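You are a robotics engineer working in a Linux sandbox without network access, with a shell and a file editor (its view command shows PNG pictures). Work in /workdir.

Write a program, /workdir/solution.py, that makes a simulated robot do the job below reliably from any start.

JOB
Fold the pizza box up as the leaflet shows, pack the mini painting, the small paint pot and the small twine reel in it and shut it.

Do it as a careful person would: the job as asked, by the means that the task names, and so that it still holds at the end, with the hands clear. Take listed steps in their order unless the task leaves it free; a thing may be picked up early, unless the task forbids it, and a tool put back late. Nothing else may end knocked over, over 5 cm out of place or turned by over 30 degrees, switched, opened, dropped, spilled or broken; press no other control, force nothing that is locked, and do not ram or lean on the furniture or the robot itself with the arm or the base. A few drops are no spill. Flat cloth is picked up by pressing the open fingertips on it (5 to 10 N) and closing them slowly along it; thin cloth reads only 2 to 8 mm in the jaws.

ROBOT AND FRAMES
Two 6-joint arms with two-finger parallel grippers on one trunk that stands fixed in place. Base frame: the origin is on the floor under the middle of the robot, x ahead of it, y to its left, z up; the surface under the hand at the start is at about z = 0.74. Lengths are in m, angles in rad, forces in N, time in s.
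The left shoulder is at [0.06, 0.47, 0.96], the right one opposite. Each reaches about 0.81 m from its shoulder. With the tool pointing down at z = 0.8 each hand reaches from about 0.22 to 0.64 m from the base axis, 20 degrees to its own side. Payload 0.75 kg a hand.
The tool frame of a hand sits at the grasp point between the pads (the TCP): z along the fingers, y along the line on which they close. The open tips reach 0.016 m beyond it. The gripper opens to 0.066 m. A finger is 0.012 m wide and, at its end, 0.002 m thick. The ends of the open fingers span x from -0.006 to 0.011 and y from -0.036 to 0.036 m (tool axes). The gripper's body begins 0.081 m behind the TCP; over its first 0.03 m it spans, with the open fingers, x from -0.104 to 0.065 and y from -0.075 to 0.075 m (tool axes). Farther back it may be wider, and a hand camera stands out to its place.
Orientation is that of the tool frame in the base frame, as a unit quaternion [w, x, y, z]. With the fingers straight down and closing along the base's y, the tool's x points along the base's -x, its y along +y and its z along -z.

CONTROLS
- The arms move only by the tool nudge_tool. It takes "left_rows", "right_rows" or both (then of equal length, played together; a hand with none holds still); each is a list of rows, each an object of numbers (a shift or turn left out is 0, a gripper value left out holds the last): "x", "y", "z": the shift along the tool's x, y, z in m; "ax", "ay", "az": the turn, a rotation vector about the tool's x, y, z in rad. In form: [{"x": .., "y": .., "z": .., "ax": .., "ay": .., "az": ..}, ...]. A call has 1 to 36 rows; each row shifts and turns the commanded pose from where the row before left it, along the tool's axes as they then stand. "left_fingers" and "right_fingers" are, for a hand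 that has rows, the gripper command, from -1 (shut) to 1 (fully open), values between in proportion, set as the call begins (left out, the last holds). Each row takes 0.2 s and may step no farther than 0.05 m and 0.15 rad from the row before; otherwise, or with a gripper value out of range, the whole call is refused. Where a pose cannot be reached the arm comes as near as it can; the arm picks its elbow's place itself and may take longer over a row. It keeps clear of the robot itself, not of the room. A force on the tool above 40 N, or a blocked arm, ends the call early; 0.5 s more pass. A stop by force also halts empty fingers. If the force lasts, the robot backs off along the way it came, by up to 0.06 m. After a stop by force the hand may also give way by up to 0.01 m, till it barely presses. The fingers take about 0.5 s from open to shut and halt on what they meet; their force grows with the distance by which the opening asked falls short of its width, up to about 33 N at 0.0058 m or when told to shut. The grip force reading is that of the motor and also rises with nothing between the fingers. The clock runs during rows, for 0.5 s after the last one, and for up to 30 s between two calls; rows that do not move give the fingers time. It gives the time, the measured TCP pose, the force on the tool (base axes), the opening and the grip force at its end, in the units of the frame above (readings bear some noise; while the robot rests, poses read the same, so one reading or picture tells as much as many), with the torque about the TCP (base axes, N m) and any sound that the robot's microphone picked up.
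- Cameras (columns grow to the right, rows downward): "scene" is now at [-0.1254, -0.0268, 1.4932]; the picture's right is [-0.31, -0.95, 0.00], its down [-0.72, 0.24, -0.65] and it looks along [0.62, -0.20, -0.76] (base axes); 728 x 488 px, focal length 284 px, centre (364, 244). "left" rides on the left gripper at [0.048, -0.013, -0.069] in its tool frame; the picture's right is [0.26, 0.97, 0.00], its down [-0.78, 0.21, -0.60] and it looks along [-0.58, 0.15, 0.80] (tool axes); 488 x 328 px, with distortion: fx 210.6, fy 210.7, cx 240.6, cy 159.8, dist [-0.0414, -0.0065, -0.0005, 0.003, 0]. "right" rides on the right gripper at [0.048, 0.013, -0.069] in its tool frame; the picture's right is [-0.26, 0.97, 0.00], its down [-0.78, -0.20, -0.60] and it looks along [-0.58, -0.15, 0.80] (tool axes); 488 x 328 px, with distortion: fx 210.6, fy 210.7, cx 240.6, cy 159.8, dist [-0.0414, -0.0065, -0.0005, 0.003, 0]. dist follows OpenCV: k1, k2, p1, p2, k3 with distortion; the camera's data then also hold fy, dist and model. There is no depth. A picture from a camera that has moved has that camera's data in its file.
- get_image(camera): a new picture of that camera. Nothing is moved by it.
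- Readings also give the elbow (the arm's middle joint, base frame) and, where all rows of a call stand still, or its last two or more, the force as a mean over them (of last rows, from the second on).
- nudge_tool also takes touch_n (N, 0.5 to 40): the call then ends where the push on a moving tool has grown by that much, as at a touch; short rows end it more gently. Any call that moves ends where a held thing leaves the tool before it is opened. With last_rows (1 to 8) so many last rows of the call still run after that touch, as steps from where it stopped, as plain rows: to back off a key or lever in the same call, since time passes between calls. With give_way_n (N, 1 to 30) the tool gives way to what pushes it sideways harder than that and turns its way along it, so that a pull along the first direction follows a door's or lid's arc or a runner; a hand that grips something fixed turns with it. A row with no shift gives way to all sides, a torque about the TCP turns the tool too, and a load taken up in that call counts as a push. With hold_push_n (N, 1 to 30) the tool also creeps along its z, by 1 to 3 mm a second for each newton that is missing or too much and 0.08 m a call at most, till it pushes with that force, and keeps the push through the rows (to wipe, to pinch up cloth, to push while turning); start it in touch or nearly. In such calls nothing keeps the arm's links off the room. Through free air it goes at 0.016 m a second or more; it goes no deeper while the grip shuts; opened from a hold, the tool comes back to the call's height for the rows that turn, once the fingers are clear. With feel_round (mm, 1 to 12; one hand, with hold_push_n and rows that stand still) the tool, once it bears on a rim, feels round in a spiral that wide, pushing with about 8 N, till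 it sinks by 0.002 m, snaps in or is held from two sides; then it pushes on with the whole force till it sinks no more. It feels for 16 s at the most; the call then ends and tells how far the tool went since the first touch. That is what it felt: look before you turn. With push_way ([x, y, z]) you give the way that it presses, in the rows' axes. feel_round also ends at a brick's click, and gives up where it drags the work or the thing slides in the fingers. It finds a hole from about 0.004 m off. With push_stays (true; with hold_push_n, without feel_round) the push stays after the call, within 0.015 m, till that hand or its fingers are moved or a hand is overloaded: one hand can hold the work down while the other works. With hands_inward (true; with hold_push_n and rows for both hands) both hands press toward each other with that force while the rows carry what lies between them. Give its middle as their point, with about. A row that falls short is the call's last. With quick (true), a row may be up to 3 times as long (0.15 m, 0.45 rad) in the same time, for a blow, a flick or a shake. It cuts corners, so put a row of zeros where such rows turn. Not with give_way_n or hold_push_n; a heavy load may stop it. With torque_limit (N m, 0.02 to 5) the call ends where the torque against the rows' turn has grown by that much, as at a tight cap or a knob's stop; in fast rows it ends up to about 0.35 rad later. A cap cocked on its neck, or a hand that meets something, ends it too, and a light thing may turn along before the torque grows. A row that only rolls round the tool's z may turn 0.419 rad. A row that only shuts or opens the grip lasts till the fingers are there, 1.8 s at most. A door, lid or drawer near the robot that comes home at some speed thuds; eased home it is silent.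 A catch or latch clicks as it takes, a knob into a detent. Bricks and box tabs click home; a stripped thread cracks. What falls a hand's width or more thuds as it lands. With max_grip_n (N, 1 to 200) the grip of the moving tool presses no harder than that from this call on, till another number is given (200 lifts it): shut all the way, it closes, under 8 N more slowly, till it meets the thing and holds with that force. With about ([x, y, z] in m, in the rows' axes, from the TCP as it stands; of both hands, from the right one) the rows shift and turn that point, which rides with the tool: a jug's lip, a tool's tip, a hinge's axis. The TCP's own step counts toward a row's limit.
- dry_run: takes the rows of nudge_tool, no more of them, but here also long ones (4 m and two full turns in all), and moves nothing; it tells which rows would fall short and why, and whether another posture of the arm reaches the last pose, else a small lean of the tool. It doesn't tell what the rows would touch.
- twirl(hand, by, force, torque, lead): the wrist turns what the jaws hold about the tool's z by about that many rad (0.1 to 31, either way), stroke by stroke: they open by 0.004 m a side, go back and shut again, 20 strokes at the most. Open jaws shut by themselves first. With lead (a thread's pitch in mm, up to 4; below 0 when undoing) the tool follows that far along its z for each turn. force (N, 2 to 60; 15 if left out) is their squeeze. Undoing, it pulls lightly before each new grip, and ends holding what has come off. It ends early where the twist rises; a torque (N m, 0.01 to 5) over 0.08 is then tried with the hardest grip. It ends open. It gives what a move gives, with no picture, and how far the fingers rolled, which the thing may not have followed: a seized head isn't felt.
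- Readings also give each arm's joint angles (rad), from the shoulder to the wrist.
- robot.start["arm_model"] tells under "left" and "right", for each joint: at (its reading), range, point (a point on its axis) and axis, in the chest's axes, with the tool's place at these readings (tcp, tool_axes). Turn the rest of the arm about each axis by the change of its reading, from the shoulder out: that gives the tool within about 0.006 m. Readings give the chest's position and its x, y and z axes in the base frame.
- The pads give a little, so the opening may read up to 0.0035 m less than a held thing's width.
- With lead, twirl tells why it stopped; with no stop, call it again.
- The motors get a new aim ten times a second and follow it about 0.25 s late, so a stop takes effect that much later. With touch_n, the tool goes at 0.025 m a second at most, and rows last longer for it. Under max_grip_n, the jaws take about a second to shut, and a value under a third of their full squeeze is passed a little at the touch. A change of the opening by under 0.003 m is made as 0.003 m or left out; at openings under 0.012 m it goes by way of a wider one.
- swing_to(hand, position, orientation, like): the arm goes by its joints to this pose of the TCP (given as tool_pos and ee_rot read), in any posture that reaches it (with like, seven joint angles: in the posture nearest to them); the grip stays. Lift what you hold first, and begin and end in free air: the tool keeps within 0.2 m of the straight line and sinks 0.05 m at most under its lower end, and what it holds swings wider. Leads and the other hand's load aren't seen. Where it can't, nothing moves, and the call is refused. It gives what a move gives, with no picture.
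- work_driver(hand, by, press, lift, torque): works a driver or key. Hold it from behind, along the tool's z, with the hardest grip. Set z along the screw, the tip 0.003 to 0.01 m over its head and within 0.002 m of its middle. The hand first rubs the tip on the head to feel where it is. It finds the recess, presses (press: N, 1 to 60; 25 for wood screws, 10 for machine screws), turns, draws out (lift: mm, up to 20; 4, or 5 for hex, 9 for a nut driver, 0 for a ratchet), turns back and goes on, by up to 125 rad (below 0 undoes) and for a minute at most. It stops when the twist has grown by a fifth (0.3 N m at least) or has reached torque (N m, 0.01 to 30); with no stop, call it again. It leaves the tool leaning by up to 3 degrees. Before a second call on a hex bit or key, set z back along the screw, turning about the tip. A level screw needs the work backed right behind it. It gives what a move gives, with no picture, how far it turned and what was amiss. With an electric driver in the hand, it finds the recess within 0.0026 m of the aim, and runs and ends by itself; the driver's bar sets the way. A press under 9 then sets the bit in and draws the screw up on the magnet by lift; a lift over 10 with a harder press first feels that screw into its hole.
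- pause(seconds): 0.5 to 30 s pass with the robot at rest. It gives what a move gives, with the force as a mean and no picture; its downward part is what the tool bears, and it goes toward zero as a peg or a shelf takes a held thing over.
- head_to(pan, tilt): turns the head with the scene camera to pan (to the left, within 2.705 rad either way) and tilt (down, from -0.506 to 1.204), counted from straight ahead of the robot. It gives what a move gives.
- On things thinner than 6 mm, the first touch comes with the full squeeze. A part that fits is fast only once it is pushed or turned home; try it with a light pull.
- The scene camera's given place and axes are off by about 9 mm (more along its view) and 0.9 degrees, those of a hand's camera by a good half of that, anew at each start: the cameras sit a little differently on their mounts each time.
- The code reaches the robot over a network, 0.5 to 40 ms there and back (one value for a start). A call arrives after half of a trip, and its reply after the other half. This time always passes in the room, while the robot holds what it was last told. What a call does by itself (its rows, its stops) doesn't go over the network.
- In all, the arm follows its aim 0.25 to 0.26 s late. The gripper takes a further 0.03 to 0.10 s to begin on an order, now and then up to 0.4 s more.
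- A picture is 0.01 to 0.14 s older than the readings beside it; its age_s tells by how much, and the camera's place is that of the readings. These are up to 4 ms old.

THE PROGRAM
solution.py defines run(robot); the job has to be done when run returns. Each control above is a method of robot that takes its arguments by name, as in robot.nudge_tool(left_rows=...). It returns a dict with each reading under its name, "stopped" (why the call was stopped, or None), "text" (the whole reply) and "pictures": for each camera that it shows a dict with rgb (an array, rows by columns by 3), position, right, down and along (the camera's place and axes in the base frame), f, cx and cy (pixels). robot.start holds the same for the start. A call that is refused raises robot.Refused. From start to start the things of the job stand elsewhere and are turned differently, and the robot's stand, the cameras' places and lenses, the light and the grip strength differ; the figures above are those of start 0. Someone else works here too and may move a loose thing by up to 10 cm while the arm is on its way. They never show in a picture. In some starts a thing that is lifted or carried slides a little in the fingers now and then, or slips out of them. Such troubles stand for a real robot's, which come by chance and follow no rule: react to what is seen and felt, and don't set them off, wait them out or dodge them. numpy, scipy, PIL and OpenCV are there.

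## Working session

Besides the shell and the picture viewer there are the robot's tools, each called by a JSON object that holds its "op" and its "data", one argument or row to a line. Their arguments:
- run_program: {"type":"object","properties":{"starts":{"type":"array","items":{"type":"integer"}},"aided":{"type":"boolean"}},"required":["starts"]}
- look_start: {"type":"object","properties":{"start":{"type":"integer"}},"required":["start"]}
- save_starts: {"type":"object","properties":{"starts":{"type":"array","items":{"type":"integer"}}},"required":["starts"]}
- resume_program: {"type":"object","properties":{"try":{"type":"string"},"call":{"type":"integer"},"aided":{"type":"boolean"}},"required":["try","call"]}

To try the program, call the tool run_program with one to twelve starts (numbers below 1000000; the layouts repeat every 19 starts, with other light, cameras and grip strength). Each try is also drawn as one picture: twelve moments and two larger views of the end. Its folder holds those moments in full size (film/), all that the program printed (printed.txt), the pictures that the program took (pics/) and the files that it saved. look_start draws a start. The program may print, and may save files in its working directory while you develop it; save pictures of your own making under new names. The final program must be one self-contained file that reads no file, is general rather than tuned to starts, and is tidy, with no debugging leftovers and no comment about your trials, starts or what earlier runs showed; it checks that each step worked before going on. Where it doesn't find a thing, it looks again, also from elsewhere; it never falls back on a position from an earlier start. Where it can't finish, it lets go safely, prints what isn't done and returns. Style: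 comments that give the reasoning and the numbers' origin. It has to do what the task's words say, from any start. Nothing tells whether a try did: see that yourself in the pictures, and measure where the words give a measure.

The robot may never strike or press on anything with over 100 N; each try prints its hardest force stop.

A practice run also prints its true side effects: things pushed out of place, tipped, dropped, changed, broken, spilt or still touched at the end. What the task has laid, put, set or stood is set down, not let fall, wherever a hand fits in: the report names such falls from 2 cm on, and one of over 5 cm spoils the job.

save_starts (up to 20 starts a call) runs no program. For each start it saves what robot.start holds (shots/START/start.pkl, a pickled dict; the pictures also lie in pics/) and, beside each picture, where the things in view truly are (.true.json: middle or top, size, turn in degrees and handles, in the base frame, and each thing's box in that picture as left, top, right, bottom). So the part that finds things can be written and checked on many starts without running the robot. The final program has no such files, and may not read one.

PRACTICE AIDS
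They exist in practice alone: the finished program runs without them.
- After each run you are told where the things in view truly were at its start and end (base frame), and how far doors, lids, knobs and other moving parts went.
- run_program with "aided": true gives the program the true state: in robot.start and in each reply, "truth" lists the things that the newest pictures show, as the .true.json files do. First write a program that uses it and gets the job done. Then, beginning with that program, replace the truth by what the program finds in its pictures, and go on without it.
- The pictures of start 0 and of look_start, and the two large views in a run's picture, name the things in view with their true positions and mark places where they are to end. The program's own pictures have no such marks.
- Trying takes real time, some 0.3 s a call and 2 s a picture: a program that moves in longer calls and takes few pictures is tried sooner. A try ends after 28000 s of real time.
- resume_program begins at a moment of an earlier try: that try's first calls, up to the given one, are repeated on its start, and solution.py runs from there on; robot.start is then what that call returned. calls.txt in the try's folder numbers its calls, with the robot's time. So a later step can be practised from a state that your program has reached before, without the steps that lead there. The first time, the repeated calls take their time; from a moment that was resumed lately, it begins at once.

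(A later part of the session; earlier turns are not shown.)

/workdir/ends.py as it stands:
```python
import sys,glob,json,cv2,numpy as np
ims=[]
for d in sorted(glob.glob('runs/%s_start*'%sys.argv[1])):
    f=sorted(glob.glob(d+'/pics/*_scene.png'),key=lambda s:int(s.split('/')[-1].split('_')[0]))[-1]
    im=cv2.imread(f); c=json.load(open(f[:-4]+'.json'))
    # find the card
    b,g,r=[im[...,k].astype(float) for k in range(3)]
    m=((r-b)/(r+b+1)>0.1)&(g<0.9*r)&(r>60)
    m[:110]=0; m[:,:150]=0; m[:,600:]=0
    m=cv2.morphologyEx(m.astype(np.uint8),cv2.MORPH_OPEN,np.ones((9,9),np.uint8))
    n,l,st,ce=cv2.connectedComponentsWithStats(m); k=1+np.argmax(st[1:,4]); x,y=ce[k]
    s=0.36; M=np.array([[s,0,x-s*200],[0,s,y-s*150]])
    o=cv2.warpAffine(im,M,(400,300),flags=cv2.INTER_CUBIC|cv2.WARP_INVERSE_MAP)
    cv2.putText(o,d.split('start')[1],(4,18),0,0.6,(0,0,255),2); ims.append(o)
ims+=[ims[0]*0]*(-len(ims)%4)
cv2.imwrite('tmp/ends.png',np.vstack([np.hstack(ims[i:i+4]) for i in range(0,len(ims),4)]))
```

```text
truly, at the start (base frame, m): pizza box middle [0.309, -0.058, 0.741], turned 165.0 degrees; mini painting middle [0.554, 0.287, 0.752], turned -93.0 degrees; pizza box inside top [0.309, -0.06, 0.743], turned 165.0 degrees; small paint pot middle [0.464, 0.293, 0.754], turned -93.0 degrees; small twine reel middle [0.386, 0.297, 0.754], turned -93.0 degrees; pizza box front wall middle [0.339, 0.059, 0.741], turned to -0.0 degrees (shut 90.0, open 0.0); pizza box right side middle [0.197, -0.029, 0.741], turned to 0.0 degrees (shut 90.0, open 0.0); pizza box wall top middle [0.346, 0.086, 0.741], turned to -0.0 degrees (shut 90.0, open 0.0); pizza box right front ear middle [0.228, 0.09, 0.741], turned to -0.0 degrees (shut 90.0, open 0.0); pizza box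 inner wall middle [0.353, 0.112, 0.741], turned to 0.0 degrees (shut 90.0, open 0.0); pizza box left side middle [0.421, -0.087, 0.741], turned to 0.0 degrees (shut 90.0, open 0.0); pizza box back wall middle [0.279, -0.175, 0.741], turned to -0.0 degrees (shut 90.0, open 0.0); pizza box left front ear middle [0.451, 0.032, 0.741], turned to -0.0 degrees (shut 90.0, open 0.0); pizza box right back ear middle [0.167, -0.145, 0.741], turned to 0.0 degrees (shut 90.0, open 0.0); pizza box left back ear middle [0.391, -0.203, 0.741], turned to 0.0 degrees (shut 90.0, open 0.0); pizza box lid middle [0.25, -0.287, 0.741], turned to 0.0 degrees (shut 90.0, open 0.0)
truly, at the end (base frame, m): pizza box middle [0.339, -0.048, 0.741], turned 172.0 degrees; mini painting middle [0.305, -0.08, 0.751], turned 172.0 degrees; pizza box inside top [0.339, -0.049, 0.743], turned 172.0 degrees; small paint pot middle [0.371, -0.079, 0.753], turned 20.0 degrees; small twine reel middle [0.356, -0.005, 0.753], turned 35.0 degrees; yellow t-shirt middle [0.515, 0.505, 0.762], its own corners (two of the hem, then the upper outer ends) [[0.566, 0.528, 0.743], [0.511, 0.499, 0.742], [0.483, 0.567, 0.741], [0.559, 0.39, 0.741]], the middle of its top edge [0.47, 0.47, 0.742], 22% lying open; kit tray middle [0.474, 0.292, 0.745], turned -93.0 degrees
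truly, parts that move: pizza box front wall turns from 90 (shut) to 0 (open) degrees: -0 at the start, -0 to 91.7 on the way, 89.5 at the end; pizza box right side turns from 90 (shut) to 0 (open) degrees: 0 at the start, 0 to 146.2 on the way, 89.6 at the end; pizza box wall top turns from 90 (shut) to 0 (open) degrees: -0 at the start, -0.2 to 97.2 on the way, 79.6 at the end; pizza box right front ear turns from 90 (shut) to 0 (open) degrees: -0 at the start, -26.7 to 165.5 on the way, 89.6 at the end; pizza box inner wall turns from 90 (shut) to 0 (open) degrees: 0 at the start, -0.1 to 110.2 on the way, 99.4 at the end; pizza box left side turns from 90 (shut) to 0 (open) degrees: 0 at the start, 0 to 149.8 on the way, 89.6 at the end; pizza box back wall turns from 90 (shut) to 0 (open) degrees: -0 at the start, -0.4 to 90.6 on the way, 87.5 at the end; pizza box left front ear turns from 90 (shut) to 0 (open) degrees: -0 at the start, -32.8 to 165.6 on the way, 89.6 at the end
Done after 91 s: finding the blank
Done after 206 s: the far side wall
Done after 398 s: the near side wall
Done after 443 s: the near back ear
Done after 478 s: the far back ear
Done after 538 s: the far front ear
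Done after 594 s: the near front ear
Done after 621 s: the front wall
Done after 680 s: the inner wall
Done after 778 s: the far wing
Done after 890 s: the near wing
Done after 959 s: the flap
Done after 1051 s: the back wall
Done after 1158 s: the packing
Done after 1220 s: shutting the lid
The box is folded, packed and shut.

start 579: the program ran to its end; ended at 1343 s after 958 calls; force stops 9, the hardest at 44 N; side effects: none; picture: runs/129_start579/film.png
truly, at the start (base frame, m): pizza box middle [0.257, -0.065, 0.741], turned -174.0 degrees; mini painting middle [0.389, 0.245, 0.752], turned 104.0 degrees; pizza box inside top [0.257, -0.066, 0.743], turned -174.0 degrees; small paint pot middle [0.477, 0.266, 0.754], turned 104.0 degrees; small twine reel middle [0.552, 0.285, 0.754], turned 104.0 degrees; pizza box front wall middle [0.244, 0.056, 0.741], turned to -0.0 degrees (shut 90.0, open 0.0); yellow t-shirt middle [0.465, 0.505, 0.762], its own corners (two of the hem, then the upper outer ends) [[0.516, 0.528, 0.743], [0.461, 0.499, 0.742], [0.433, 0.567, 0.741], [0.509, 0.39, 0.741]], the middle of its top edge [0.42, 0.47, 0.742], 22% lying open; pizza box wall top middle [0.241, 0.083, 0.741], turned to -0.0 degrees (shut 90.0, open 0.0); pizza box left front ear middle [0.358, 0.07, 0.741], turned to -0.0 degrees (shut 90.0, open 0.0); kit tray middle [0.467, 0.264, 0.745], turned 104.0 degrees; pizza box left side middle [0.372, -0.052, 0.741], turned to 0.0 degrees (shut 90.0, open 0.0); pizza box inner wall middle [0.238, 0.109, 0.741], turned to 0.0 degrees (shut 90.0, open 0.0); pizza box right side middle [0.142, -0.077, 0.741], turned to 0.0 degrees (shut 90.0, open 0.0); pizza box back wall middle [0.27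, -0.185, 0.741], turned to -0.0 degrees (shut 90.0, open 0.0); pizza box left back ear middle [0.385, -0.171, 0.741], turned to 0.0 degrees (shut 90.0, open 0.0); pizza box right back ear middle [0.156, -0.197, 0.741], turned to 0.0 degrees (shut 90.0, open 0.0)
truly, at the end (base frame, m): pizza box middle [0.328, -0.043, 0.741], turned 171.0 degrees; mini painting middle [0.291, -0.073, 0.751], turned 168.0 degrees; pizza box inside top [0.328, -0.045, 0.743], turned 171.0 degrees; small paint pot middle [0.363, -0.076, 0.753], turned 22.0 degrees; small twine reel middle [0.341, -0.007, 0.753], turned 51.0 degrees; yellow t-shirt middle [0.465, 0.505, 0.762], its own corners (two of the hem, then the upper outer ends) [[0.516, 0.528, 0.743], [0.461, 0.499, 0.742], [0.433, 0.567, 0.741], [0.509, 0.39, 0.741]], the middle of its top edge [0.42, 0.47, 0.742], 22% lying open; kit tray middle [0.467, 0.264, 0.745], turned 104.0 degrees
truly, parts that move: pizza box front wall turns from 90 (shut) to 0 (open) degrees: -0 at the start, -0 to 91.5 on the way, 89.5 at the end; pizza box wall top turns from 90 (shut) to 0 (open) degrees: -0 at the start, -0.2 to 96.9 on the way, 81.7 at the end; pizza box left front ear turns from 90 (shut) to 0 (open) degrees: -0 at the start, -32.1 to 166.2 on the way, 89.6 at the end; pizza box left side turns from 90 (shut) to 0 (open) degrees: 0 at the start, 0 to 149.7 on the way, 89.6 at the end; pizza box inner wall turns from 90 (shut) to 0 (open) degrees: 0 at the start, -0.1 to 109.2 on the way, 97.3 at the end; pizza box right side turns from 90 (shut) to 0 (open) degrees: 0 at the start, 0 to 145.7 on the way, 89.6 at the end; pizza box back wall turns from 90 (shut) to 0 (open) degrees: -0 at the start, -0.3 to 90.6 on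 the way, 88.2 at the end; pizza box left back ear turns from 90 (shut) to 0 (open) degrees: 0 at the start, -32.6 to 172 on the way, 90.7 at the end
Done after 86 s: finding the blank
Done after 211 s: the far side wall
Done after 465 s: the near side wall
Done after 508 s: the near back ear
Done after 572 s: the far back ear
Done after 630 s: the far front ear
Done after 685 s: the near front ear
Done after 731 s: the front wall
Done after 796 s: the inner wall
Done after 910 s: the far wing
Done after 1018 s: the near wing
Done after 1085 s: the flap
Done after 1175 s: the back wall
Done after 1282 s: the packing
Done after 1343 s: shutting the lid
The box is folded, packed and shut.

start 581: the program ran to its end; ended at 1320 s after 889 calls; force stops 6, the hardest at 40 N; side effects: none; picture: runs/129_start581/film.png
truly, at the start (base frame, m): pizza box middle [0.383, -0.257, 0.741], turned -153.0 degrees; mini painting middle [0.508, 0.11, 0.752], turned -86.0 degrees; pizza box inside top [0.384, -0.258, 0.743], turned -153.0 degrees; small paint pot middle [0.418, 0.103, 0.754], turned -86.0 degrees; small twine reel middle [0.34, 0.097, 0.754], turned -86.0 degrees; kit tray middle [0.428, 0.104, 0.745], turned -86.0 degrees; pizza box front wall middle [0.329, -0.148, 0.741], turned to -0.0 degrees (shut 90.0, open 0.0); pizza box wall top middle [0.317, -0.124, 0.741], turned to -0.0 degrees (shut 90.0, open 0.0); pizza box inner wall middle [0.305, -0.1, 0.741], turned to 0.0 degrees (shut 90.0, open 0.0); pizza box left side middle [0.486, -0.205, 0.741], turned to 0.0 degrees (shut 90.0, open 0.0); pizza box right side middle [0.28, -0.308, 0.741], turned to 0.0 degrees (shut 90.0, open 0.0); pizza box left front ear middle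 [0.432, -0.095, 0.741], turned to -0.0 degrees (shut 90.0, open 0.0); pizza box right front ear middle [0.225, -0.199, 0.741], turned to -0.0 degrees (shut 90.0, open 0.0); pizza box back wall middle [0.437, -0.365, 0.741], turned to -0.0 degrees (shut 90.0, open 0.0); pizza box left back ear middle [0.54, -0.312, 0.741], turned to 0.0 degrees (shut 90.0, open 0.0); pizza box right back ear middle [0.333, -0.416, 0.741], turned to 0.0 degrees (shut 90.0, open 0.0)
truly, at the end (base frame, m): pizza box middle [0.293, -0.07, 0.741], turned -171.0 degrees; mini painting middle [0.266, -0.107, 0.751], turned -173.0 degrees; pizza box inside top [0.293, -0.072, 0.743], turned -171.0 degrees; small paint pot middle [0.333, -0.09, 0.753], turned 14.0 degrees; small twine reel middle [0.297, -0.025, 0.753], turned 103.0 degrees; yellow t-shirt middle [0.565, 0.405, 0.762], its own corners (two of the hem, then the upper outer ends) [[0.616, 0.428, 0.743], [0.561, 0.399, 0.742], [0.533, 0.467, 0.741], [0.609, 0.29, 0.741]], the middle of its top edge [0.52, 0.37, 0.742], 22% lying open
truly, parts that move: pizza box front wall turns from 90 (shut) to 0 (open) degrees: -0 at the start, -0.1 to 91.3 on the way, 89.5 at the end; pizza box wall top turns from 90 (shut) to 0 (open) degrees: -0 at the start, -0.2 to 97.4 on the way, 80.9 at the end; pizza box inner wall turns from 90 (shut) to 0 (open) degrees: 0 at the start, -0.1 to 109.8 on the way, 98.5 at the end; pizza box left side turns from 90 (shut) to 0 (open) degrees: 0 at the start, 0 to 148.8 on the way, 89.6 at the end; pizza box right side turns from 90 (shut) to 0 (open) degrees: 0 at the start, 0 to 145.2 on the way, 89.6 at the end; pizza box left front ear turns from 90 (shut) to 0 (open) degrees: -0 at the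 start, -28.8 to 165.1 on the way, 89.6 at the end; pizza box right front ear turns from 90 (shut) to 0 (open) degrees: -0 at the start, -24.4 to 165.3 on the way, 89.6 at the end; pizza box back wall turns from 90 (shut) to 0 (open) degrees: -0 at the start, -0.5 to 90.6 on the way, 87.5 at the end
Done after 78 s: finding the blank
Done after 238 s: the far side wall
Done after 370 s: the near side wall
Done after 432 s: the near back ear
Done after 466 s: the far back ear
Done after 504 s: the far front ear
Done after 562 s: the near front ear
Done after 612 s: the front wall
Done after 677 s: the inner wall
Done after 791 s: the far wing
Done after 920 s: the near wing
Done after 981 s: the flap
Done after 1095 s: the back wall
Done after 1229 s: the packing
Done after 1320 s: shutting the lid
The box is folded, packed and shut.

start 584: the program ran to its end; ended at 1468 s after 1031 calls; force stops 7, the hardest at 47 N; side effects: none; picture: runs/129_start584/film.png
truly, at the start (base frame, m): pizza box middle [0.323, -0.203, 0.741], turned -179.0 degrees; mini painting middle [0.564, 0.121, 0.752], turned -72.0 degrees; pizza box inside top [0.323, -0.205, 0.743], turned -179.0 degrees; small paint pot middle [0.478, 0.093, 0.754], turned -72.0 degrees; small twine reel middle [0.404, 0.069, 0.754], turned -72.0 degrees; pizza box left back ear middle [0.441, -0.321, 0.741], turned to 0.0 degrees (shut 90.0, open 0.0); box leaflet middle [0.635, -0.231, 0.873], turned -93.0 degrees; pizza box left side middle [0.439, -0.201, 0.741], turned to 0.0 degrees (shut 90.0, open 0.0); pizza box back wall middle [0.326, -0.324, 0.741], turned to -0.0 degrees (shut 90.0, open 0.0); pizza box left lid wing middle [0.434, -0.44, 0.741], turned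 to 0.0 degrees (shut 90.0, open 0.0); pizza box inner wall middle [0.32, -0.028, 0.741], turned to 0.0 degrees (shut 90.0, open 0.0); kit tray middle [0.488, 0.096, 0.745], turned -72.0 degrees; pizza box wall top middle [0.32, -0.055, 0.741], turned to -0.0 degrees (shut 90.0, open 0.0); pizza box lid middle [0.328, -0.439, 0.741], turned to 0.0 degrees (shut 90.0, open 0.0); pizza box front wall middle [0.321, -0.082, 0.741], turned to -0.0 degrees (shut 90.0, open 0.0); pizza box left front ear middle [0.436, -0.078, 0.741], turned to -0.0 degrees (shut 90.0, open 0.0)
truly, at the end (base frame, m): pizza box middle [0.305, -0.096, 0.741], turned -179.0 degrees; mini painting middle [0.273, -0.131, 0.751], turned -179.0 degrees; pizza box inside top [0.305, -0.098, 0.743], turned -179.0 degrees; small paint pot middle [0.339, -0.122, 0.753], turned -104.0 degrees; small twine reel middle [0.311, -0.052, 0.753], turned -71.0 degrees; yellow t-shirt middle [0.515, 0.355, 0.762], its own corners (two of the hem, then the upper outer ends) [[0.566, 0.378, 0.743], [0.511, 0.349, 0.742], [0.483, 0.417, 0.741], [0.559, 0.24, 0.741]], the middle of its top edge [0.47, 0.32, 0.742], 22% lying open; pizza box back wall middle [0.306, -0.193, 0.766], turned to 88.7 degrees (shut 90.0, open 0.0); pizza box right back ear middle [0.242, -0.19, 0.766], turned to 90.6 degrees (shut 90.0, open 0.0)
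truly, parts that move: pizza box left back ear turns from 90 (shut) to 0 (open) degrees: 0 at the start, -31.3 to 172 on the way, 90.2 at the end; pizza box left side turns from 90 (shut) to 0 (open) degrees: 0 at the start, 0 to 149.8 on the way, 89.5 at the end; pizza box back wall turns from 90 (shut) to 0 (open) degrees: -0 at the start, -0.4 to 90.6 on the way, 88.7 at the end; pizza box left lid wing turns from 90 (shut) to 0 (open) degrees: 0 at the start, 0 to 165.3 on the way, 94.1 at the end; pizza box inner wall turns from 90 (shut) to 0 (open) degrees: 0 at the start, 0 to 109.9 on the way, 98.2 at the end; pizza box wall top turns from 90 (shut) to 0 (open) degrees: -0 at the start, -0.2 to 97.4 on the way, 80.9 at the end; pizza box lid turns from 90 (shut) to 0 (open) degrees: 0 at the start, -1.5 to 93.3 on the way, 93.3 at the end; pizza box front wall turns from 90 (shut) to 0 (open) degrees: -0 at the start, -0.3 to 90.7 on the way, 89.5 at the end
Done after 77 s: finding the blank
Done after 194 s: the far side wall
Done after 329 s: the near side wall
Done after 373 s: the near back ear
Done after 437 s: the far back ear
Done after 474 s: the far front ear
Done after 530 s: the near front ear
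Done after 580 s: the front wall
Done after 645 s: the inner wall
Done after 758 s: the far wing
Done after 926 s: the near wing
Done after 1178 s: the flap
Done after 1260 s: the back wall
Done after 1404 s: the packing
Done after 1468 s: shutting the lid
The box is folded, packed and shut.

start 585: the program ran to its end; ended at 1288 s after 878 calls; force stops 7, the hardest at 40 N; side effects: none; picture: runs/129_start585/film.png
truly, at the start (base frame, m): pizza box middle [0.299, -0.081, 0.741], turned -169.0 degrees; mini painting middle [0.3, 0.265, 0.752], turned 92.0 degrees; pizza box inside top [0.299, -0.083, 0.743], turned -169.0 degrees; small paint pot middle [0.39, 0.268, 0.754], turned 92.0 degrees; small twine reel middle [0.468, 0.27, 0.754], turned 92.0 degrees; pizza box left side middle [0.412, -0.059, 0.741], turned to 0.0 degrees (shut 90.0, open 0.0); pizza box front wall middle [0.276, 0.037, 0.741], turned to -0.0 degrees (shut 90.0, open 0.0); pizza box left front ear middle [0.389, 0.061, 0.741], turned to -0.0 degrees (shut 90.0, open 0.0); box leaflet middle [0.583, -0.112, 0.873], turned -89.0 degrees; pizza box wall top middle [0.271, 0.064, 0.741], turned to -0.0 degrees (shut 90.0, open 0.0); pizza box back wall middle [0.321, -0.2, 0.741], turned to -0.0 degrees (shut 90.0, open 0.0); pizza box left back ear middle [0.435, -0.177, 0.741], turned to 0.0 degrees (shut 90.0, open 0.0); pizza box inner wall middle [0.265, 0.091, 0.741], turned to 0.0 degrees (shut 90.0, open 0.0); pizza box right side middle [0.185, -0.103, 0.741], turned to 0.0 degrees (shut 90.0, open 0.0); kit tray middle [0.38, 0.267, 0.745], turned 92.0 degrees; pizza box right back ear middle [0.208, -0.221, 0.741], turned to 0.0 degrees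 (shut 90.0, open 0.0)
truly, at the end (base frame, m): pizza box middle [0.33, -0.048, 0.741], turned 170.0 degrees; mini painting middle [0.295, -0.075, 0.751], turned 168.0 degrees; pizza box inside top [0.33, -0.049, 0.743], turned 170.0 degrees; small paint pot middle [0.367, -0.081, 0.753], turned 6.0 degrees; small twine reel middle [0.345, -0.007, 0.753], turned -23.0 degrees; yellow t-shirt middle [0.465, 0.505, 0.762], its own corners (two of the hem, then the upper outer ends) [[0.515, 0.529, 0.743], [0.461, 0.499, 0.742], [0.432, 0.567, 0.741], [0.509, 0.39, 0.741]], the middle of its top edge [0.419, 0.47, 0.742], 22% lying open; kit tray middle [0.38, 0.267, 0.745], turned 92.0 degrees
truly, parts that move: pizza box left side turns from 90 (shut) to 0 (open) degrees: 0 at the start, 0 to 149.4 on the way, 89.5 at the end; pizza box front wall turns from 90 (shut) to 0 (open) degrees: -0 at the start, -0 to 90.7 on the way, 89.5 at the end; pizza box left front ear turns from 90 (shut) to 0 (open) degrees: -0 at the start, -31.2 to 166.7 on the way, 89.6 at the end; pizza box wall top turns from 90 (shut) to 0 (open) degrees: -0 at the start, -0.2 to 97.3 on the way, 81.5 at the end; pizza box back wall turns from 90 (shut) to 0 (open) degrees: -0 at the start, -0.4 to 90.6 on the way, 88.6 at the end; pizza box left back ear turns from 90 (shut) to 0 (open) degrees: 0 at the start, -31.7 to 172 on the way, 91.2 at the end; pizza box inner wall turns from 90 (shut) to 0 (open) degrees: 0 at the start, 0 to 108.8 on the way, 97.5 at the end; pizza box right side turns from 90 (shut) to 0 (open) degrees: 0 at the start, 0 to 147 on the way, 89.5 at the end
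Done after 87 s: finding the blank
Done after 220 s: the far side wall
Done after 375 s: the near side wall
Done after 419 s: the near back ear
Done after 473 s: the far back ear
Done after 531 s: the far front ear
Done after 586 s: the near front ear
Done after 632 s: the front wall
Done after 694 s: the inner wall
Done after 807 s: the far wing
Done after 956 s: the near wing
Done after 1021 s: the flap
Done after 1111 s: the back wall
Done after 1226 s: the packing
Done after 1288 s: shutting the lid
The box is folded, packed and shut.

start 588: the program ran to its end; ended at 33 s after 27 calls; force stops 0; side effects: none; picture: runs/129_start588/film.png
truly, at the start (base frame, m): pizza box middle [0.5, -0.242, 0.741], turned 178.0 degrees; mini painting middle [0.53, 0.095, 0.752], turned -110.0 degrees; pizza box inside top [0.5, -0.243, 0.743], turned 178.0 degrees; small paint pot middle [0.445, 0.126, 0.754], turned -110.0 degrees; small twine reel middle [0.372, 0.152, 0.754], turned -110.0 degrees; kit tray middle [0.454, 0.122, 0.745], turned -110.0 degrees; pizza box right side middle [0.384, -0.237, 0.741], turned to 0.0 degrees (shut 90.0, open 0.0); pizza box right front ear middle [0.39, -0.115, 0.741], turned to -0.0 degrees (shut 90.0, open 0.0); pizza box right back ear middle [0.38, -0.357, 0.741], turned to 0.0 degrees (shut 90.0, open 0.0); pizza box inner wall middle [0.507, -0.067, 0.741], turned to 0.0 degrees (shut 90.0, open 0.0); pizza box wall top middle [0.506, -0.094, 0.741], turned to -0.0 degrees (shut 90.0, open 0.0); pizza box front wall middle [0.505, -0.121, 0.741], turned to -0.0 degrees (shut 90.0, open 0.0); pizza box back wall middle [0.495, -0.362, 0.741], turned to -0.0 degrees (shut 90.0, open 0.0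); pizza box right lid wing middle [0.384, -0.477, 0.741], turned to 0.0 degrees (shut 90.0, open 0.0); pizza box left side middle [0.616, -0.246, 0.741], turned to 0.0 degrees (shut 90.0, open 0.0); pizza box lid middle [0.49, -0.478, 0.741], turned to 0.0 degrees (shut 90.0, open 0.0)
truly, at the end (base frame, m): pizza box middle [0.5, -0.242, 0.741], turned 178.0 degrees; mini painting middle [0.53, 0.095, 0.752], turned -110.0 degrees; pizza box inside top [0.5, -0.243, 0.743], turned 178.0 degrees; small paint pot middle [0.445, 0.126, 0.754], turned -110.0 degrees; small twine reel middle [0.372, 0.152, 0.754], turned -110.0 degrees; pizza box right lid wing middle [0.384, -0.477, 0.741], turned to 0.0 degrees (shut 90.0, open 0.0); pizza box lid flap middle [0.486, -0.589, 0.741], turned to 0.0 degrees (shut 90.0, open 0.0); pizza box right back ear middle [0.38, -0.357, 0.741], turned to 0.0 degrees (shut 90.0, open 0.0); pizza box lid middle [0.49, -0.478, 0.741], turned to 0.0 degrees (shut 90.0, open 0.0); pizza box back wall middle [0.495, -0.362, 0.741], turned to -0.0 degrees (shut 90.0, open 0.0); pizza box left lid wing middle [0.596, -0.485, 0.741], turned to 0.0 degrees (shut 90.0, open 0.0); pizza box right side middle [0.384, -0.237, 0.741], turned to 0.0 degrees (shut 90.0, open 0.0)
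truly, parts that move: pizza box right side turns from 90 (shut) to 0 (open) degrees: 0 at the start, 0 to 0 on the way, 0 at the end; pizza box right front ear turns from 90 (shut) to 0 (open) degrees: -0 at the start, -0 to -0 on the way, -0 at the end; pizza box right back ear turns from 90 (shut) to 0 (open) degrees: 0 at the start, 0 to 0 on the way, 0 at the end; pizza box inner wall turns from 90 (shut) to 0 (open) degrees: 0 at the start, 0 to 0 on the way, 0 at the end; pizza box wall top turns from 90 (shut) to 0 (open) degrees: -0 at the start, -0 to -0 on the way, -0 at the end; pizza box front wall turns from 90 (shut) to 0 (open) degrees: -0 at the start, -0 to -0 on the way, -0 at the end; pizza box back wall turns from 90 (shut) to 0 (open) degrees: -0 at the start, -0 to -0 on the way, -0 at the end; pizza box right lid wing turns from 90 (shut) to 0 (open) degrees: 0 at the start, 0 to 0 on the way, 0 at the end
Trouble with finding the blank: the blank, the tray and the leaflet were not all found
Trouble with finding the blank: the blank, the tray and the leaflet were not all found
Trouble with finding the blank: the blank, the tray and the leaflet were not all found
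Not done: finding the blank, the far side wall, the near side wall, the near back ear, the far back ear, the far front ear, the near front ear, the front wall, the inner wall, the far wing, the near wing, the flap, the back wall, the packing, shutting the lid
```

```bash
cd /workdir && cmp core.py solution.py && wc -l core.py src/*.py && python3 ends.py 129 && ls runs/129_start588/pics runs/129_start588 && cat runs/129_start588/printed.txt
```

```text
  2190 core.py
   245 src/a_base.py
   267 src/b_arm.py
   400 src/c_box.py
    86 src/d_room.py
   403 src/e_job.py
   494 src/f_fold.py
   295 src/g_pack.py
  4380 totalTraceback (most recent call last):
  File "/workdir/ends.py", line 11, in <module>
    n,l,st,ce=cv2.connectedComponentsWithStats(m); k=1+np.argmax(st[1:,4]); x,y=ce[k]
                                                       ~~~~~~~~~^^^^^^^^^^
    return _wrapfunc(a, 'argmax', axis=axis, out=out, **kwds)
    return bound(*args, **kwds)
ValueError: attempt to get argmax of an empty sequence
```

```bash
cd /workdir && cat src/d_room.py && cat src/e_job.py
```

```text
# ---------------------------------------------------------------- the things round the box

PLATE_FRONT, PLATE_TOP = 0.18, 0.845    # the robot keeps its hands this clear of its own base plate
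TRAY = np.array([0.135, 0.055])         # half length and width
TRAY_TOP = TABLE + 0.025                # with the things on it
# The leaflet is an A3 sheet that leans back by about 30 degrees. On a top view at FIGURES_AT its two
# large pictures of the shut box measure 63 square cm each; they lie this far behind its foot and
# to the left of its middle.
LEAFLET_HALF, LEAFLET_LEAN, LEAFLET_TOP = 0.21, 30, TABLE + 0.265
FIGURES_AT, FIGURE_AREA, FIGURES = TABLE + 0.04, 0.0063, np.array([[0.0351, 0.101], [0.0295, -0.102]])


def rectangle(half):
    return np.array([[1, 1], [1, -1], [-1, -1], [-1, 1]]) * half


def circle(radius):
    a = np.linspace(0, 2 * np.pi, 32, endpoint=False)
    return radius * np.column_stack([np.cos(a), np.sin(a)])


def turned_shapes(polygons, turns, cell, ring):
    """Templates for best_match: the polygons at each of the turns (degrees), with a ring round them."""
    half = int(max(np.linalg.norm(p, axis=1).max() for p in polygons) / cell) + ring + 2
    return {turn: ringed(drawn([p @ rot_z(turn)[:2, :2].T for p in polygons], cell, half), ring)
            for turn in np.radians(turns)}


def local(points, place):
    """Horizontal coordinates of points in the frame of a thing at place (x, y, turn)."""
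    return (points[..., :2] - place[:2]) @ rot_z(place[2])[:2, :2]


class Room:
    """What the hands and the box have to keep clear of, from a scene picture without the arms."""

    CELL = 0.003
    XS, YS = np.arange(0.1, 0.95, CELL), np.arange(-0.9, 0.7, CELL)

    def __init__(self, shot, camera, box):
        view = level_view(shot.rgb, camera, self.XS, self.YS, TABLE + 0.008)
        light, tint = view.mean(-1), tint_of(view)
        # The tray is bluish grey; whatever else is not bare table may be a thing on it.
        bare = (np.abs(tint) < 0.04) & (light > 0.78)
        votes = ((tint < -0.035) & (light > 0.52) & (light < 0.85)) - 1.0 * bare
        tray, fit = best_match(votes, self.XS, self.YS,
                               turned_shapes([rectangle(TRAY)], range(-90, 90, 2), self.CELL, 4))
        self.tray = tray if fit > 0.45 else None
        self.leaflet = self.find_leaflet(level_view(shot.rgb, camera, self.XS, self.YS, FIGURES_AT))

        # The table, or what is seen of it, ends at the first row or column with no bare spot.
        ends = (bare[:, np.abs(self.YS - box.place[1]) < 0.5].mean(1) < 0.08) & (self.XS < box.place[0])
        self.near_edge = self.XS[np.flatnonzero(ends).max(initial=0)]
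        ends = ((light > 0.75)[np.abs(self.XS - 0.4) < 0.12].mean(0) < 0.3) & (self.YS < box.place[1] - 0.3)
        self.right_edge = self.YS[np.flatnonzero(ends).max(initial=0)]

    def find_leaflet(self, view):
        """The middle of the leaflet's foot and its turn."""
        _, _, sizes, middles = cv2.connectedComponentsWithStats((tint_of(view) > 0.12).astype(np.uint8))
        spots = middles[:, ::-1] * self.CELL + [self.XS[0], self.YS[0]]
        spots = spots[np.abs(sizes[:, 4] * self.CELL ** 2 / FIGURE_AREA - 1) < 0.3]
        apart = FIGURES[0] - FIGURES[1]
        for left, right in itertools.permutations(spots, 2):
            turn = wrap(np.arctan2(*(left - right)[::-1]) - np.arctan2(*apart[::-1]))
            if abs(np.linalg.norm(left - right) - np.linalg.norm(apart)) < 0.012 and abs(turn) < 0.8:
                return np.r_[left - rot_z(turn)[:2, :2] @ FIGURES[0], turn]
        return None

    def on_table(self, points):
        return np.minimum(points[..., 0] - self.near_edge, points[..., 1] - self.right_edge)

    @staticmethod
    def from_plate(points):
        z = points[..., 2]      # the flat card passes under it
        return np.where(z > TABLE + 0.012, np.maximum(points[..., 0] - PLATE_FRONT, z - PLATE_TOP), 1.0)

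    def room_at(self, points, tray=True):
        """How far points are from the base plate, the tray and the leaflet (below 0 inside)."""
        z = points[..., 2]
        tray = np.maximum((np.abs(local(points, self.tray)) - TRAY).max(-1), z - TRAY_TOP) if tray else 1.0
        behind, aside = np.moveaxis(local(points, self.leaflet), -1, 0)
        leaflet = np.maximum((z - TABLE) * sind(LEAFLET_LEAN) - behind * cosd(LEAFLET_LEAN),
                             np.maximum(np.abs(aside) - LEAFLET_HALF, z - LEAFLET_TOP))
        return np.minimum(self.from_plate(points), np.minimum(tray, leaflet))


# ---------------------------------------------------------------- working on the box

PARK = {"left": np.array([0.28, 0.50, 1.03]), "right": np.array([0.28, -0.55, 1.03])}  # out of the scene's view
HOVER = 80              # mm from the table to the fingertips, between two moves; the walls are 51 high
EASE_AS_LENGTH = 0.06   # m of room that count as much as 1 rad of a joint's ease
ROOMY, AMPLE = 0.008, 0.022     # room with which the box is left where it is, and beyond which more is no gain
U, V = np.eye(3)[:2]


class Pose:
    """A hand's pose in the box's frame: the tool's `point` lies `at` (mm) and pushes with `force` (N)."""

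    def __init__(self, at, R, point=TIP, force=(0, 0, 0), width=OPEN):
        self.at, self.R, self.point = np.array(at, float), R, point
        self.force, self.width = np.array(force, float), width

    def but(self, at=None, force=(0, 0, 0)):
        return Pose(self.at if at is None else at, self.R, self.point, force, self.width)

    def at_height(self, z):
        return self.but(np.r_[self.at[:2], z])

    def hover(self):
        return self.at_height(max(self.at[2], HOVER))

    def tool(self, place):
        """The tool's (p, R) with the box at a place, or at each of many."""
        turn = rot_z(place[..., 2])
        origin = np.stack([place[..., 0], place[..., 1], np.full(place.shape[:-1], TABLE)], -1)
        return origin + turn @ (self.at * MM - self.R @ self.point), turn @ self.R


def blended(poses, step):
    """The Poses after the first, with more of them in between, so that they lie `step` m apart at most."""
    path = []
    for a, b in zip(poses, poses[1:]):
        steps = between((a.at * MM, a.R), (b.at * MM, b.R), step)
        for k, (_, R) in enumerate(steps, 1):
            at, point, force = (x + (y - x) * k / len(steps)
                                for x, y in ((a.at, b.at), (a.point, b.point), (a.force, b.force)))
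            path.append(Pose(at, R, point, force, b.width))
    return path


def leaning(toward_u, toward_v, closing):
    """A tool that points down while its body leans by so many degrees toward u and v."""
    return tool_axes(-np.r_[np.tan(np.radians([toward_u, toward_v])), 1], np.array(closing, float))


class Bench(Hands):
    """Knows where the box is, moves it where there is room, and brings the hands to it."""

    def __init__(self, robot):
        super().__init__(robot)
        self.left, self.right = self.arms["left"], self.arms["right"]
        self.box = self.room = self.scene_error = None
        self.looked = None      # the arm that looked last, and its posture then
        self.pinned = None      # the arm that holds the box down, and the posture in which it does
        self.doubts = []        # the states that the creases worked on may be in, till they have been seen
        self.carrying = False

    # ---- finding out

    def from_above(self):
        shot = self.shot("scene")
        return shot, shot.given.moved(self.scene_error)

    def find_things(self):
        """Finds the flat blank and what stands round it; turns the head until all of it is seen."""
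        for aside in (None, 0.0, -0.35, 0.35):
            if aside is not None:
                self.note(self.robot.head_to(pan=aside, tilt=0.9))
            above = self.shot("scene")
            self.box, fit = find_box(above, above.given, [Box([0.4, -0.1, 0])], np.arange(-60, 61, 2), 0.35)
            self.room = Room(above, above.given, self.box)
            if fit > 0.45 and self.room.tray is not None and self.room.leaflet is not None:
                return above
        raise Stuck("the blank, the tray and the leaflet were not all found")

    def survey_postures(self, arm, count):
        """Postures, as unlike as can be, from which the arm's camera sees much of the blank."""
        outline = self.box.points(EDGES[0][::4], EDGES[2][::4])
        found = []
        for turn, lean, way, x, y, z in itertools.product(
                np.radians(range(-120, 121, 60)), (0.15, 0.55), np.radians(range(0, 360, 60)),
                (0.31, 0.38), self.box.place[1] + np.array([-0.12, 0.04, 0.2]), (0.84, 0.9)):
            p = np.array([x, y, z])
            R = rot(lean * np.array([np.cos(way), np.sin(way), 0])) @ rot_z(turn) @ DOWN
            q = arm.inverse(p, R)
            # As long as the arm's errors are unknown, it needs 4 cm of room.
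            if arm.ease(q) < 0.1 or abs(q[3]) > 1.0 or self.room.room_at(arm.hull(q, OPEN)).min() < 0.04:
                continue
            camera = arm.given_camera.carried(p, R)
            at = camera.project(outline)
            lowest = np.where(np.abs(at[:, 0] - 240) < 80, 310, 130)    # the fingers fill the lower corners
            seen = (at > 10).all(1) & (at[:, 0] < 478) & (at[:, 1] < lowest)
            found.append((np.sum(seen / np.linalg.norm(outline - camera.t, axis=1)), q))
        found.sort(key=lambda entry: -entry[0])
        good = [q for _, q in found[:max(count * 4, len(found) // 4)]]
        chosen = good[:1]
        while len(chosen) < min(count, len(good)):
            chosen.append(max(good, key=lambda q: min(np.linalg.norm((q - c) * [2, 1, 1, 2, 2, 0.5])
                                                      for c in chosen)))
        return sorted(chosen, key=lambda q: q[5])

    def survey(self):
        """Finds the blank, and measures on it the errors of the cameras and of the joint readings."""
        for arm in self.arms.values():
            self.swing(arm, PARK[arm.name], DOWN)
        for _ in range(3):
            above = self.find_things()
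            camera, _ = fit_camera_to_box(above, above.given, self.box, (6, 3, 2))
            views = self.views_of_blank(self.right) + self.views_of_blank(self.left)
            again = self.shot("scene")
            good, bad = Matches(again, camera, self.box, 2).tally(camera, self.box)
            if bad > 0.5 * good:
                continue        # someone has moved the blank meanwhile
            if min(sum(shot.name == name for shot, _ in views) for name in HANDS) < 3:
                continue
            self.scene_error, self.box, misfit = calibrate(self.arms, above, camera, self.box, views)
            room = Room(*self.from_above(), self.box)
            if misfit < 0.6 and room.tray is not None and room.leaflet is not None:
                self.room = room
                for arm in self.arms.values():
                    arm.correct(arm.usual_offsets)
                return
        raise Stuck("the cameras could not be measured on the blank")

    def views_of_blank(self, arm):
        shots, views = [], []
        for q in self.survey_postures(arm, 7):
            self.travel(arm, q, OPEN)
            shots.append(self.shot(arm.name))
        self.park(arm)
        arm.mount = fit_mount(arm, shots)
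        for shot in shots:
            fits = [fit_camera_to_box(shot, arm.camera(shot.joints).moved(np.r_[0, 0, 0, 0, 0, turn]), self.box,
                                      (30, 16, 8, 4, 2)) for turn in (0, -0.07, 0.07)]
            camera, agreeing = max(fits, key=lambda fit: fit[1])
            if agreeing > 60:
                views.append((shot, camera))
        return views

    def look(self, arm=None, guesses=()):
        """Measures the box anew, and with an arm's camera that arm's errors in its present posture."""
        self.doubts = list(guesses) or self.doubts
        for _ in range(3):
            above, camera = self.from_above()
            box, play, share = track(self.box, above, camera, self.doubts, arm, arm and self.shot(arm.name))
            if share > 0.6:
                self.box, self.doubts = box, []
                if arm:
                    arm.correct(arm.usual_offsets + play)
                self.looked = (arm, arm.goal) if arm else None
                return
            for each in self.arms.values():     # look again with nothing in the way
                self.park(each)
            arm = None
        raise Stuck("the box is not as it should look")

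    # ---- moving the hands

    def play(self, arm, postures, width=None, **options):
        """Card that springs out of the jaws ends a call, and the other hand's push: both are taken up again."""
        self.looked = None
        for _ in range(4):
            try:
                return super().play(arm, postures, width, **options)
            except Slipped as slip:
                if self.carrying:
                    raise
                postures = slip.args[0]
                if self.pinned and self.pinned[0] is not arm:
                    super().play(*self.pinned)
        raise Stopped("the card keeps springing out of the jaws")

    def other(self, arm):
        return self.left if arm is self.right else self.right

    def clearance(self, arm, postures):
        """The least room that the hand has in each of the postures."""
        hull = arm.hull(np.array(postures), OPEN)
        room = np.minimum(self.room.room_at(hull), hull[..., 2] - TABLE)
        other, card = self.other(arm), self.box.cloud()
        for points, radius, below in ((other.hull(other.goal, OPEN), 0.035, False),
                                      (card[card[:, 2] > TABLE + 0.01], 0.02, True)):
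            apart = hull[:, :, None] - points
            if below:       # the hand is not to pass under any card either
                gap = np.maximum(np.linalg.norm(apart[..., :2], axis=-1) - radius, apart[..., 2])
            else:
                gap = np.linalg.norm(apart, axis=-1) - radius
            room = np.minimum(room, gap.min(-1, initial=1.0))
        return room.min(-1)

    def travel(self, arm, q, width=None):
        """By the joints to a posture in free air, on a way lifted as far as is needed."""
        if arm.lost:
            with contextlib.suppress(self.robot.Refused):       # close to something: then at the next stop
                self.swing(arm, *arm.forward(arm.joints))
        needed = min(0.015, *self.clearance(arm, [arm.goal, q])) - 0.002
        ways = []
        for lift in (0.0, 0.03, 0.06, 0.1, 0.15):
            stops = [arm.goal, q]
            for end in stops[:2] if lift else ():
                p, R = arm.forward(end)
                raised = arm.inverse(p + lift * (UP + 0.3 * unit(PARK[arm.name] - p)), R)
                stops.insert(-1, raised if arm.ease(raised) > -0.1 and abs(raised - end).max() < 1.5 else end)
            path = []
            for a, b in zip(stops, stops[1:]):
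                n = int(max(1, np.ceil(np.abs((b - a) / [1, 1, 1, 1.6, 1.6, 2]).max() / 0.06)))
                path += [a + (b - a) * i / n for i in range(1, n + 1)]
            ways.append((self.clearance(arm, path).min(), path))
            if ways[-1][0] >= needed:
                break
        self.play(arm, max(ways, key=lambda way: way[0])[1] + [q], width)

    def park(self, arm):
        q = arm.inverse(PARK[arm.name], DOWN)
        if np.abs(q - arm.goal).max() > 0.1:
            self.travel(arm, q)

    def follow(self, arm, poses, width=None, step=0.012, **options):
        """Straight moves through Poses."""
        self.move(arm, [pose.tool(self.box.place) for pose in poses], width, step, **options)

    def push(self, arm, poses, width=None, most=32, **options):
        """A row for each of the Poses, with its force. Returns the postures."""
        postures, q = [], arm.goal
        for pose in poses:
            p, R = pose.tool(self.box.place)
            postures.append(arm.pressing(p + R @ pose.point, R, pose.point, self.box.R @ pose.force, q, most))
            q = postures[-1][0]
        self.play(arm, postures, width, **options)
        return postures

    def insist(self, arm, poses):
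        """Pushes through the Poses, and leans on harder by what the soft joints then fall short of the last."""
        q, strain = self.push(arm, poses + poses[-1:])[-1]
        for _ in range(3):
            short = (poses[-1].at - self.where(arm, poses[-1].point)) @ unit(poses[-1].force)
            if short < 1.5 or arm.force > 27:
                break
            strain = strain + 0.8 * (q - arm.joints - arm.offsets)
            self.play(arm, [(q, strain)] * 2)
        return q, strain

    def where(self, arm, point=TIP):
        """Where a point of the tool truly is, in the box's frame (mm)."""
        p, R = arm.pose()
        return (p + R @ point - self.box.origin) @ self.box.R / MM

    def hold_down(self, arm, pose, force):
        """Pins the card to the table with the shut fingertips."""
        self.follow(arm, [pose.at_height(9)], 0.0, max_grip_n=200)
        self.push(arm, [pose.but(force=-UP * f) for f in (2, 5, 9)])
        pose = self.landed(arm, pose, pose.at[2] + 1.5)
        self.pinned = arm, self.push(arm, [pose.but(force=-UP * f) for f in (0.7 * force, force)], most=29)

    def clamp(self, arm, pose, force):
        """Takes a side wall, which may lean outward, between the pads and stands it upright."""
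        name = "far side" if pose.at[0] > 0 else "near side"
        astride = pose.but(pose.at + np.sign(pose.at[0]) * U * 35 * cosd(self.box[name]))
        self.follow(arm, [astride.hover(), astride], pose.width)
        self.follow(arm, [pose, pose], 0.0, max_grip_n=force)

    def landed(self, arm, pose, highest):
        """The pose moved to where its point has come down, which from now on counts as where it was sent.

        Against a fingertip that sticks the arm is stiff, some 8 N a mm: pushes have to start from there."""
        at = self.where(arm, pose.point)
        pose = pose.but(np.r_[at[:2], min(at[2], highest)])
        arm.goal = arm.reach(*pose.tool(self.box.place))
        return pose

    def withdraw(self, arm, width=None, height=HOVER + 15):
        """Lifts the hand out, whatever it may brush against."""
        if self.pinned and self.pinned[0] is arm:
            self.pinned = None
        for _ in range(3):
            p, R = arm.forward(arm.goal)
            rise = max(0.01, TABLE + height * MM - p[2])
            with contextlib.suppress(Stopped):
                return self.move(arm, [(p + UP * 0.003, R), (p + UP * rise, R)], width, max_grip_n=200)
            width = OPEN        # it may have caught hold of something

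    # ---- placing the box

    def room_for(self, work, places):
        """The least room (m) that the work [(arm, Poses)] has with the box at each of the places."""
        least = np.full(len(places), 1.0)
        for arm, poses in work:
            q = None
            for pose in poses:
                before, q = q, arm.inverse(*pose.tool(places))
                if before is not None:      # the tool cannot roll through its stop
                    q[:, 5] = before[:, 5] + wrap(q[:, 5] - before[:, 5])
                hull, commanded = arm.hull(q, pose.width), arm.hull(q - arm.offsets, pose.width)
                room = np.minimum(self.room.room_at(hull), self.room.from_plate(commanded))
                room = np.where(hull[..., 2] < TABLE + 0.004, np.minimum(room, self.room.on_table(hull)), room)
                least = np.minimum(least, np.minimum(room.min(-1), arm.ease(q) * EASE_AS_LENGTH))
        return least

    def room_for_box(self, places, drift=np.zeros(3)):
        points = (self.box.points(EDGES[0][::9], EDGES[2][::9]) - self.box.origin) @ self.box.R + drift
        origins = np.c_[places[:, :2], [TABLE] * len(places)]
        points = points @ np.swapaxes(rot_z(places[:, 2]), -1, -2) + origins[:, None]
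        return np.minimum(self.room.room_at(points).min(-1), self.room.on_table(places) - 0.08)

    def handles(self):
        """An arm, and poses in which it can move the box: clamping a side wall, else pressing on the bottom."""
        # The right arm would have to reach over a lid that stands upright.
        arm, v = (self.left, 25) if self.box["back"] + self.box["lid"] > 70 else (self.right, 0)
        clamps = [Pose((s * 91.6, v, 28), leaning(0, -arm.sign * lean, closing), width=0.045)
                  for s, name in ((1, "far side"), (-1, "near side")) if self.box[name] > 65
                  for lean in (10, 25) for closing in (U, -U)]
        return arm, clamps or [Pose((u, 0, 3), leaning(0, lean, closing), force=-15 * UP, width=0.0)
                               for u in (-40, 0, 50) for lean in (0, -20) for closing in (V, U)]

    def better_place(self, works, drift, least):
        """An arm, its handle and a place to bring the box to, where a work has more than `least` room."""
        here, (arm, handles) = self.box.place, self.handles()
        turns = here[2:] if handles[0].force.any() else np.radians(np.arange(-28, 29, 4))  # pressing only slides it
        places = np.array(list(itertools.product(np.arange(0.28, 0.53, 0.008), np.arange(-0.28, 0.03, 0.012), turns)))
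        room = np.minimum(self.room_for_box(places, drift) + ROOMY, AMPLE)
        places, room = places[room > least], room[room > least]
        room = np.minimum(room, np.max([self.room_for(work, places) for work in works], axis=0))
        way = np.linalg.norm((places - here) * [1, 1, 0.2], axis=1)
        for k in np.argsort(0.04 * way - room)[:200]:
            path = np.linspace(here, places[k], 9)
            passing = self.room_for_box(path)
            if room[k] > least and passing.min() > min(passing[0], 0.003) - 0.002:
                grips = [self.room_for([(arm, [handle, handle.hover()])], path).min() for handle in handles]
                if max(grips) > 0:
                    return arm, handles[np.argmax(np.minimum(grips, 0.015))], places[k]
        return None

    def shift(self, arm, handle, place):
        pressing = handle.force.any()
        self.park(self.other(arm))
        self.approach(arm, handle, handle.width)
        places = np.linspace(self.box.place, place, 12)[1:]
        try:
            if pressing:
                # The fingers grip the card better (0.55) than the card grips the table (0.35).
                self.hold_down(arm, handle, -handle.force[2])
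                force = handle.force - 0.35 * handle.force[2] * unit(np.r_[place[:2] - self.box.place[:2], 0])
                postures = [arm.pressing(p + R @ TIP, R, TIP, force, arm.goal) for p, R in map(handle.tool, places)]
                self.play(arm, postures + postures[-1:])
            else:
                self.clamp(arm, handle, 20)
                self.move(arm, list(map(handle.tool, places)), step=0.02)
                self.grip(arm, 0.04, max_grip_n=200)
            self.box = Box(place, self.box.angles)
        except Stopped:
            self.box = Box((self.box.place + place) / 2, self.box.angles)
        self.withdraw(arm, None if pressing else 0.04)
        self.look()

    def approach(self, arm, pose, width):
        """Brings the hand over a pose and looks from there, unless it has just done that."""
        q = arm.reach(*pose.hover().tool(self.box.place))
        if not (self.looked and self.looked[0] is arm and np.abs(q - self.looked[1]).max() < 0.2):
            self.travel(arm, q, width)
            self.look(arm)
        self.travel(arm, arm.reach(*pose.hover().tool(self.box.place)), width)

    def rooms(self, works, drift):
        here = self.box.place[None]
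        return np.minimum([self.room_for(work, here)[0] for work in works], self.room_for_box(here, drift)[0] + ROOMY)

    def make_room(self, works, drift=np.zeros(3)):
        """Moves the box if none of the works [(arm, Poses)] has room enough. Tells whether it did.

        drift is how the work may push the box along."""
        room = self.rooms(works, drift).max()
        move = room < ROOMY and self.better_place(works, drift, room + 0.004)
        if not move or (np.abs(move[2] - self.box.place) < (0.007, 0.007, 0.04)).all():     # it is set down no better
            return False
        self.shift(*move)
        return True

    def prepare(self, works, drift=np.zeros(3)):
        """Makes room for one of the works and brings its hands over their first poses. Returns its number."""
        for attempt in range(7):
            if attempt < 4 and self.make_room(works, drift):
                continue
            room = self.rooms(works, drift)
            if room.max() < -0.012:
                raise Stuck("there is no room to work in")
            chosen = int(np.argmax(np.minimum(room, AMPLE)))
            first = {}
            for arm, poses in works[chosen]:
                first.setdefault(arm, poses[0])
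            for arm in self.arms.values():
                if arm not in first:
                    self.park(arm)
            for arm, pose in first.items():
                self.approach(arm, pose, pose.width)
            if self.rooms(works, drift)[chosen] > min(room[chosen], ROOMY) - 0.004:     # else it has been moved
                return chosen
        raise Stuck("the box does not stay where it is put")
```

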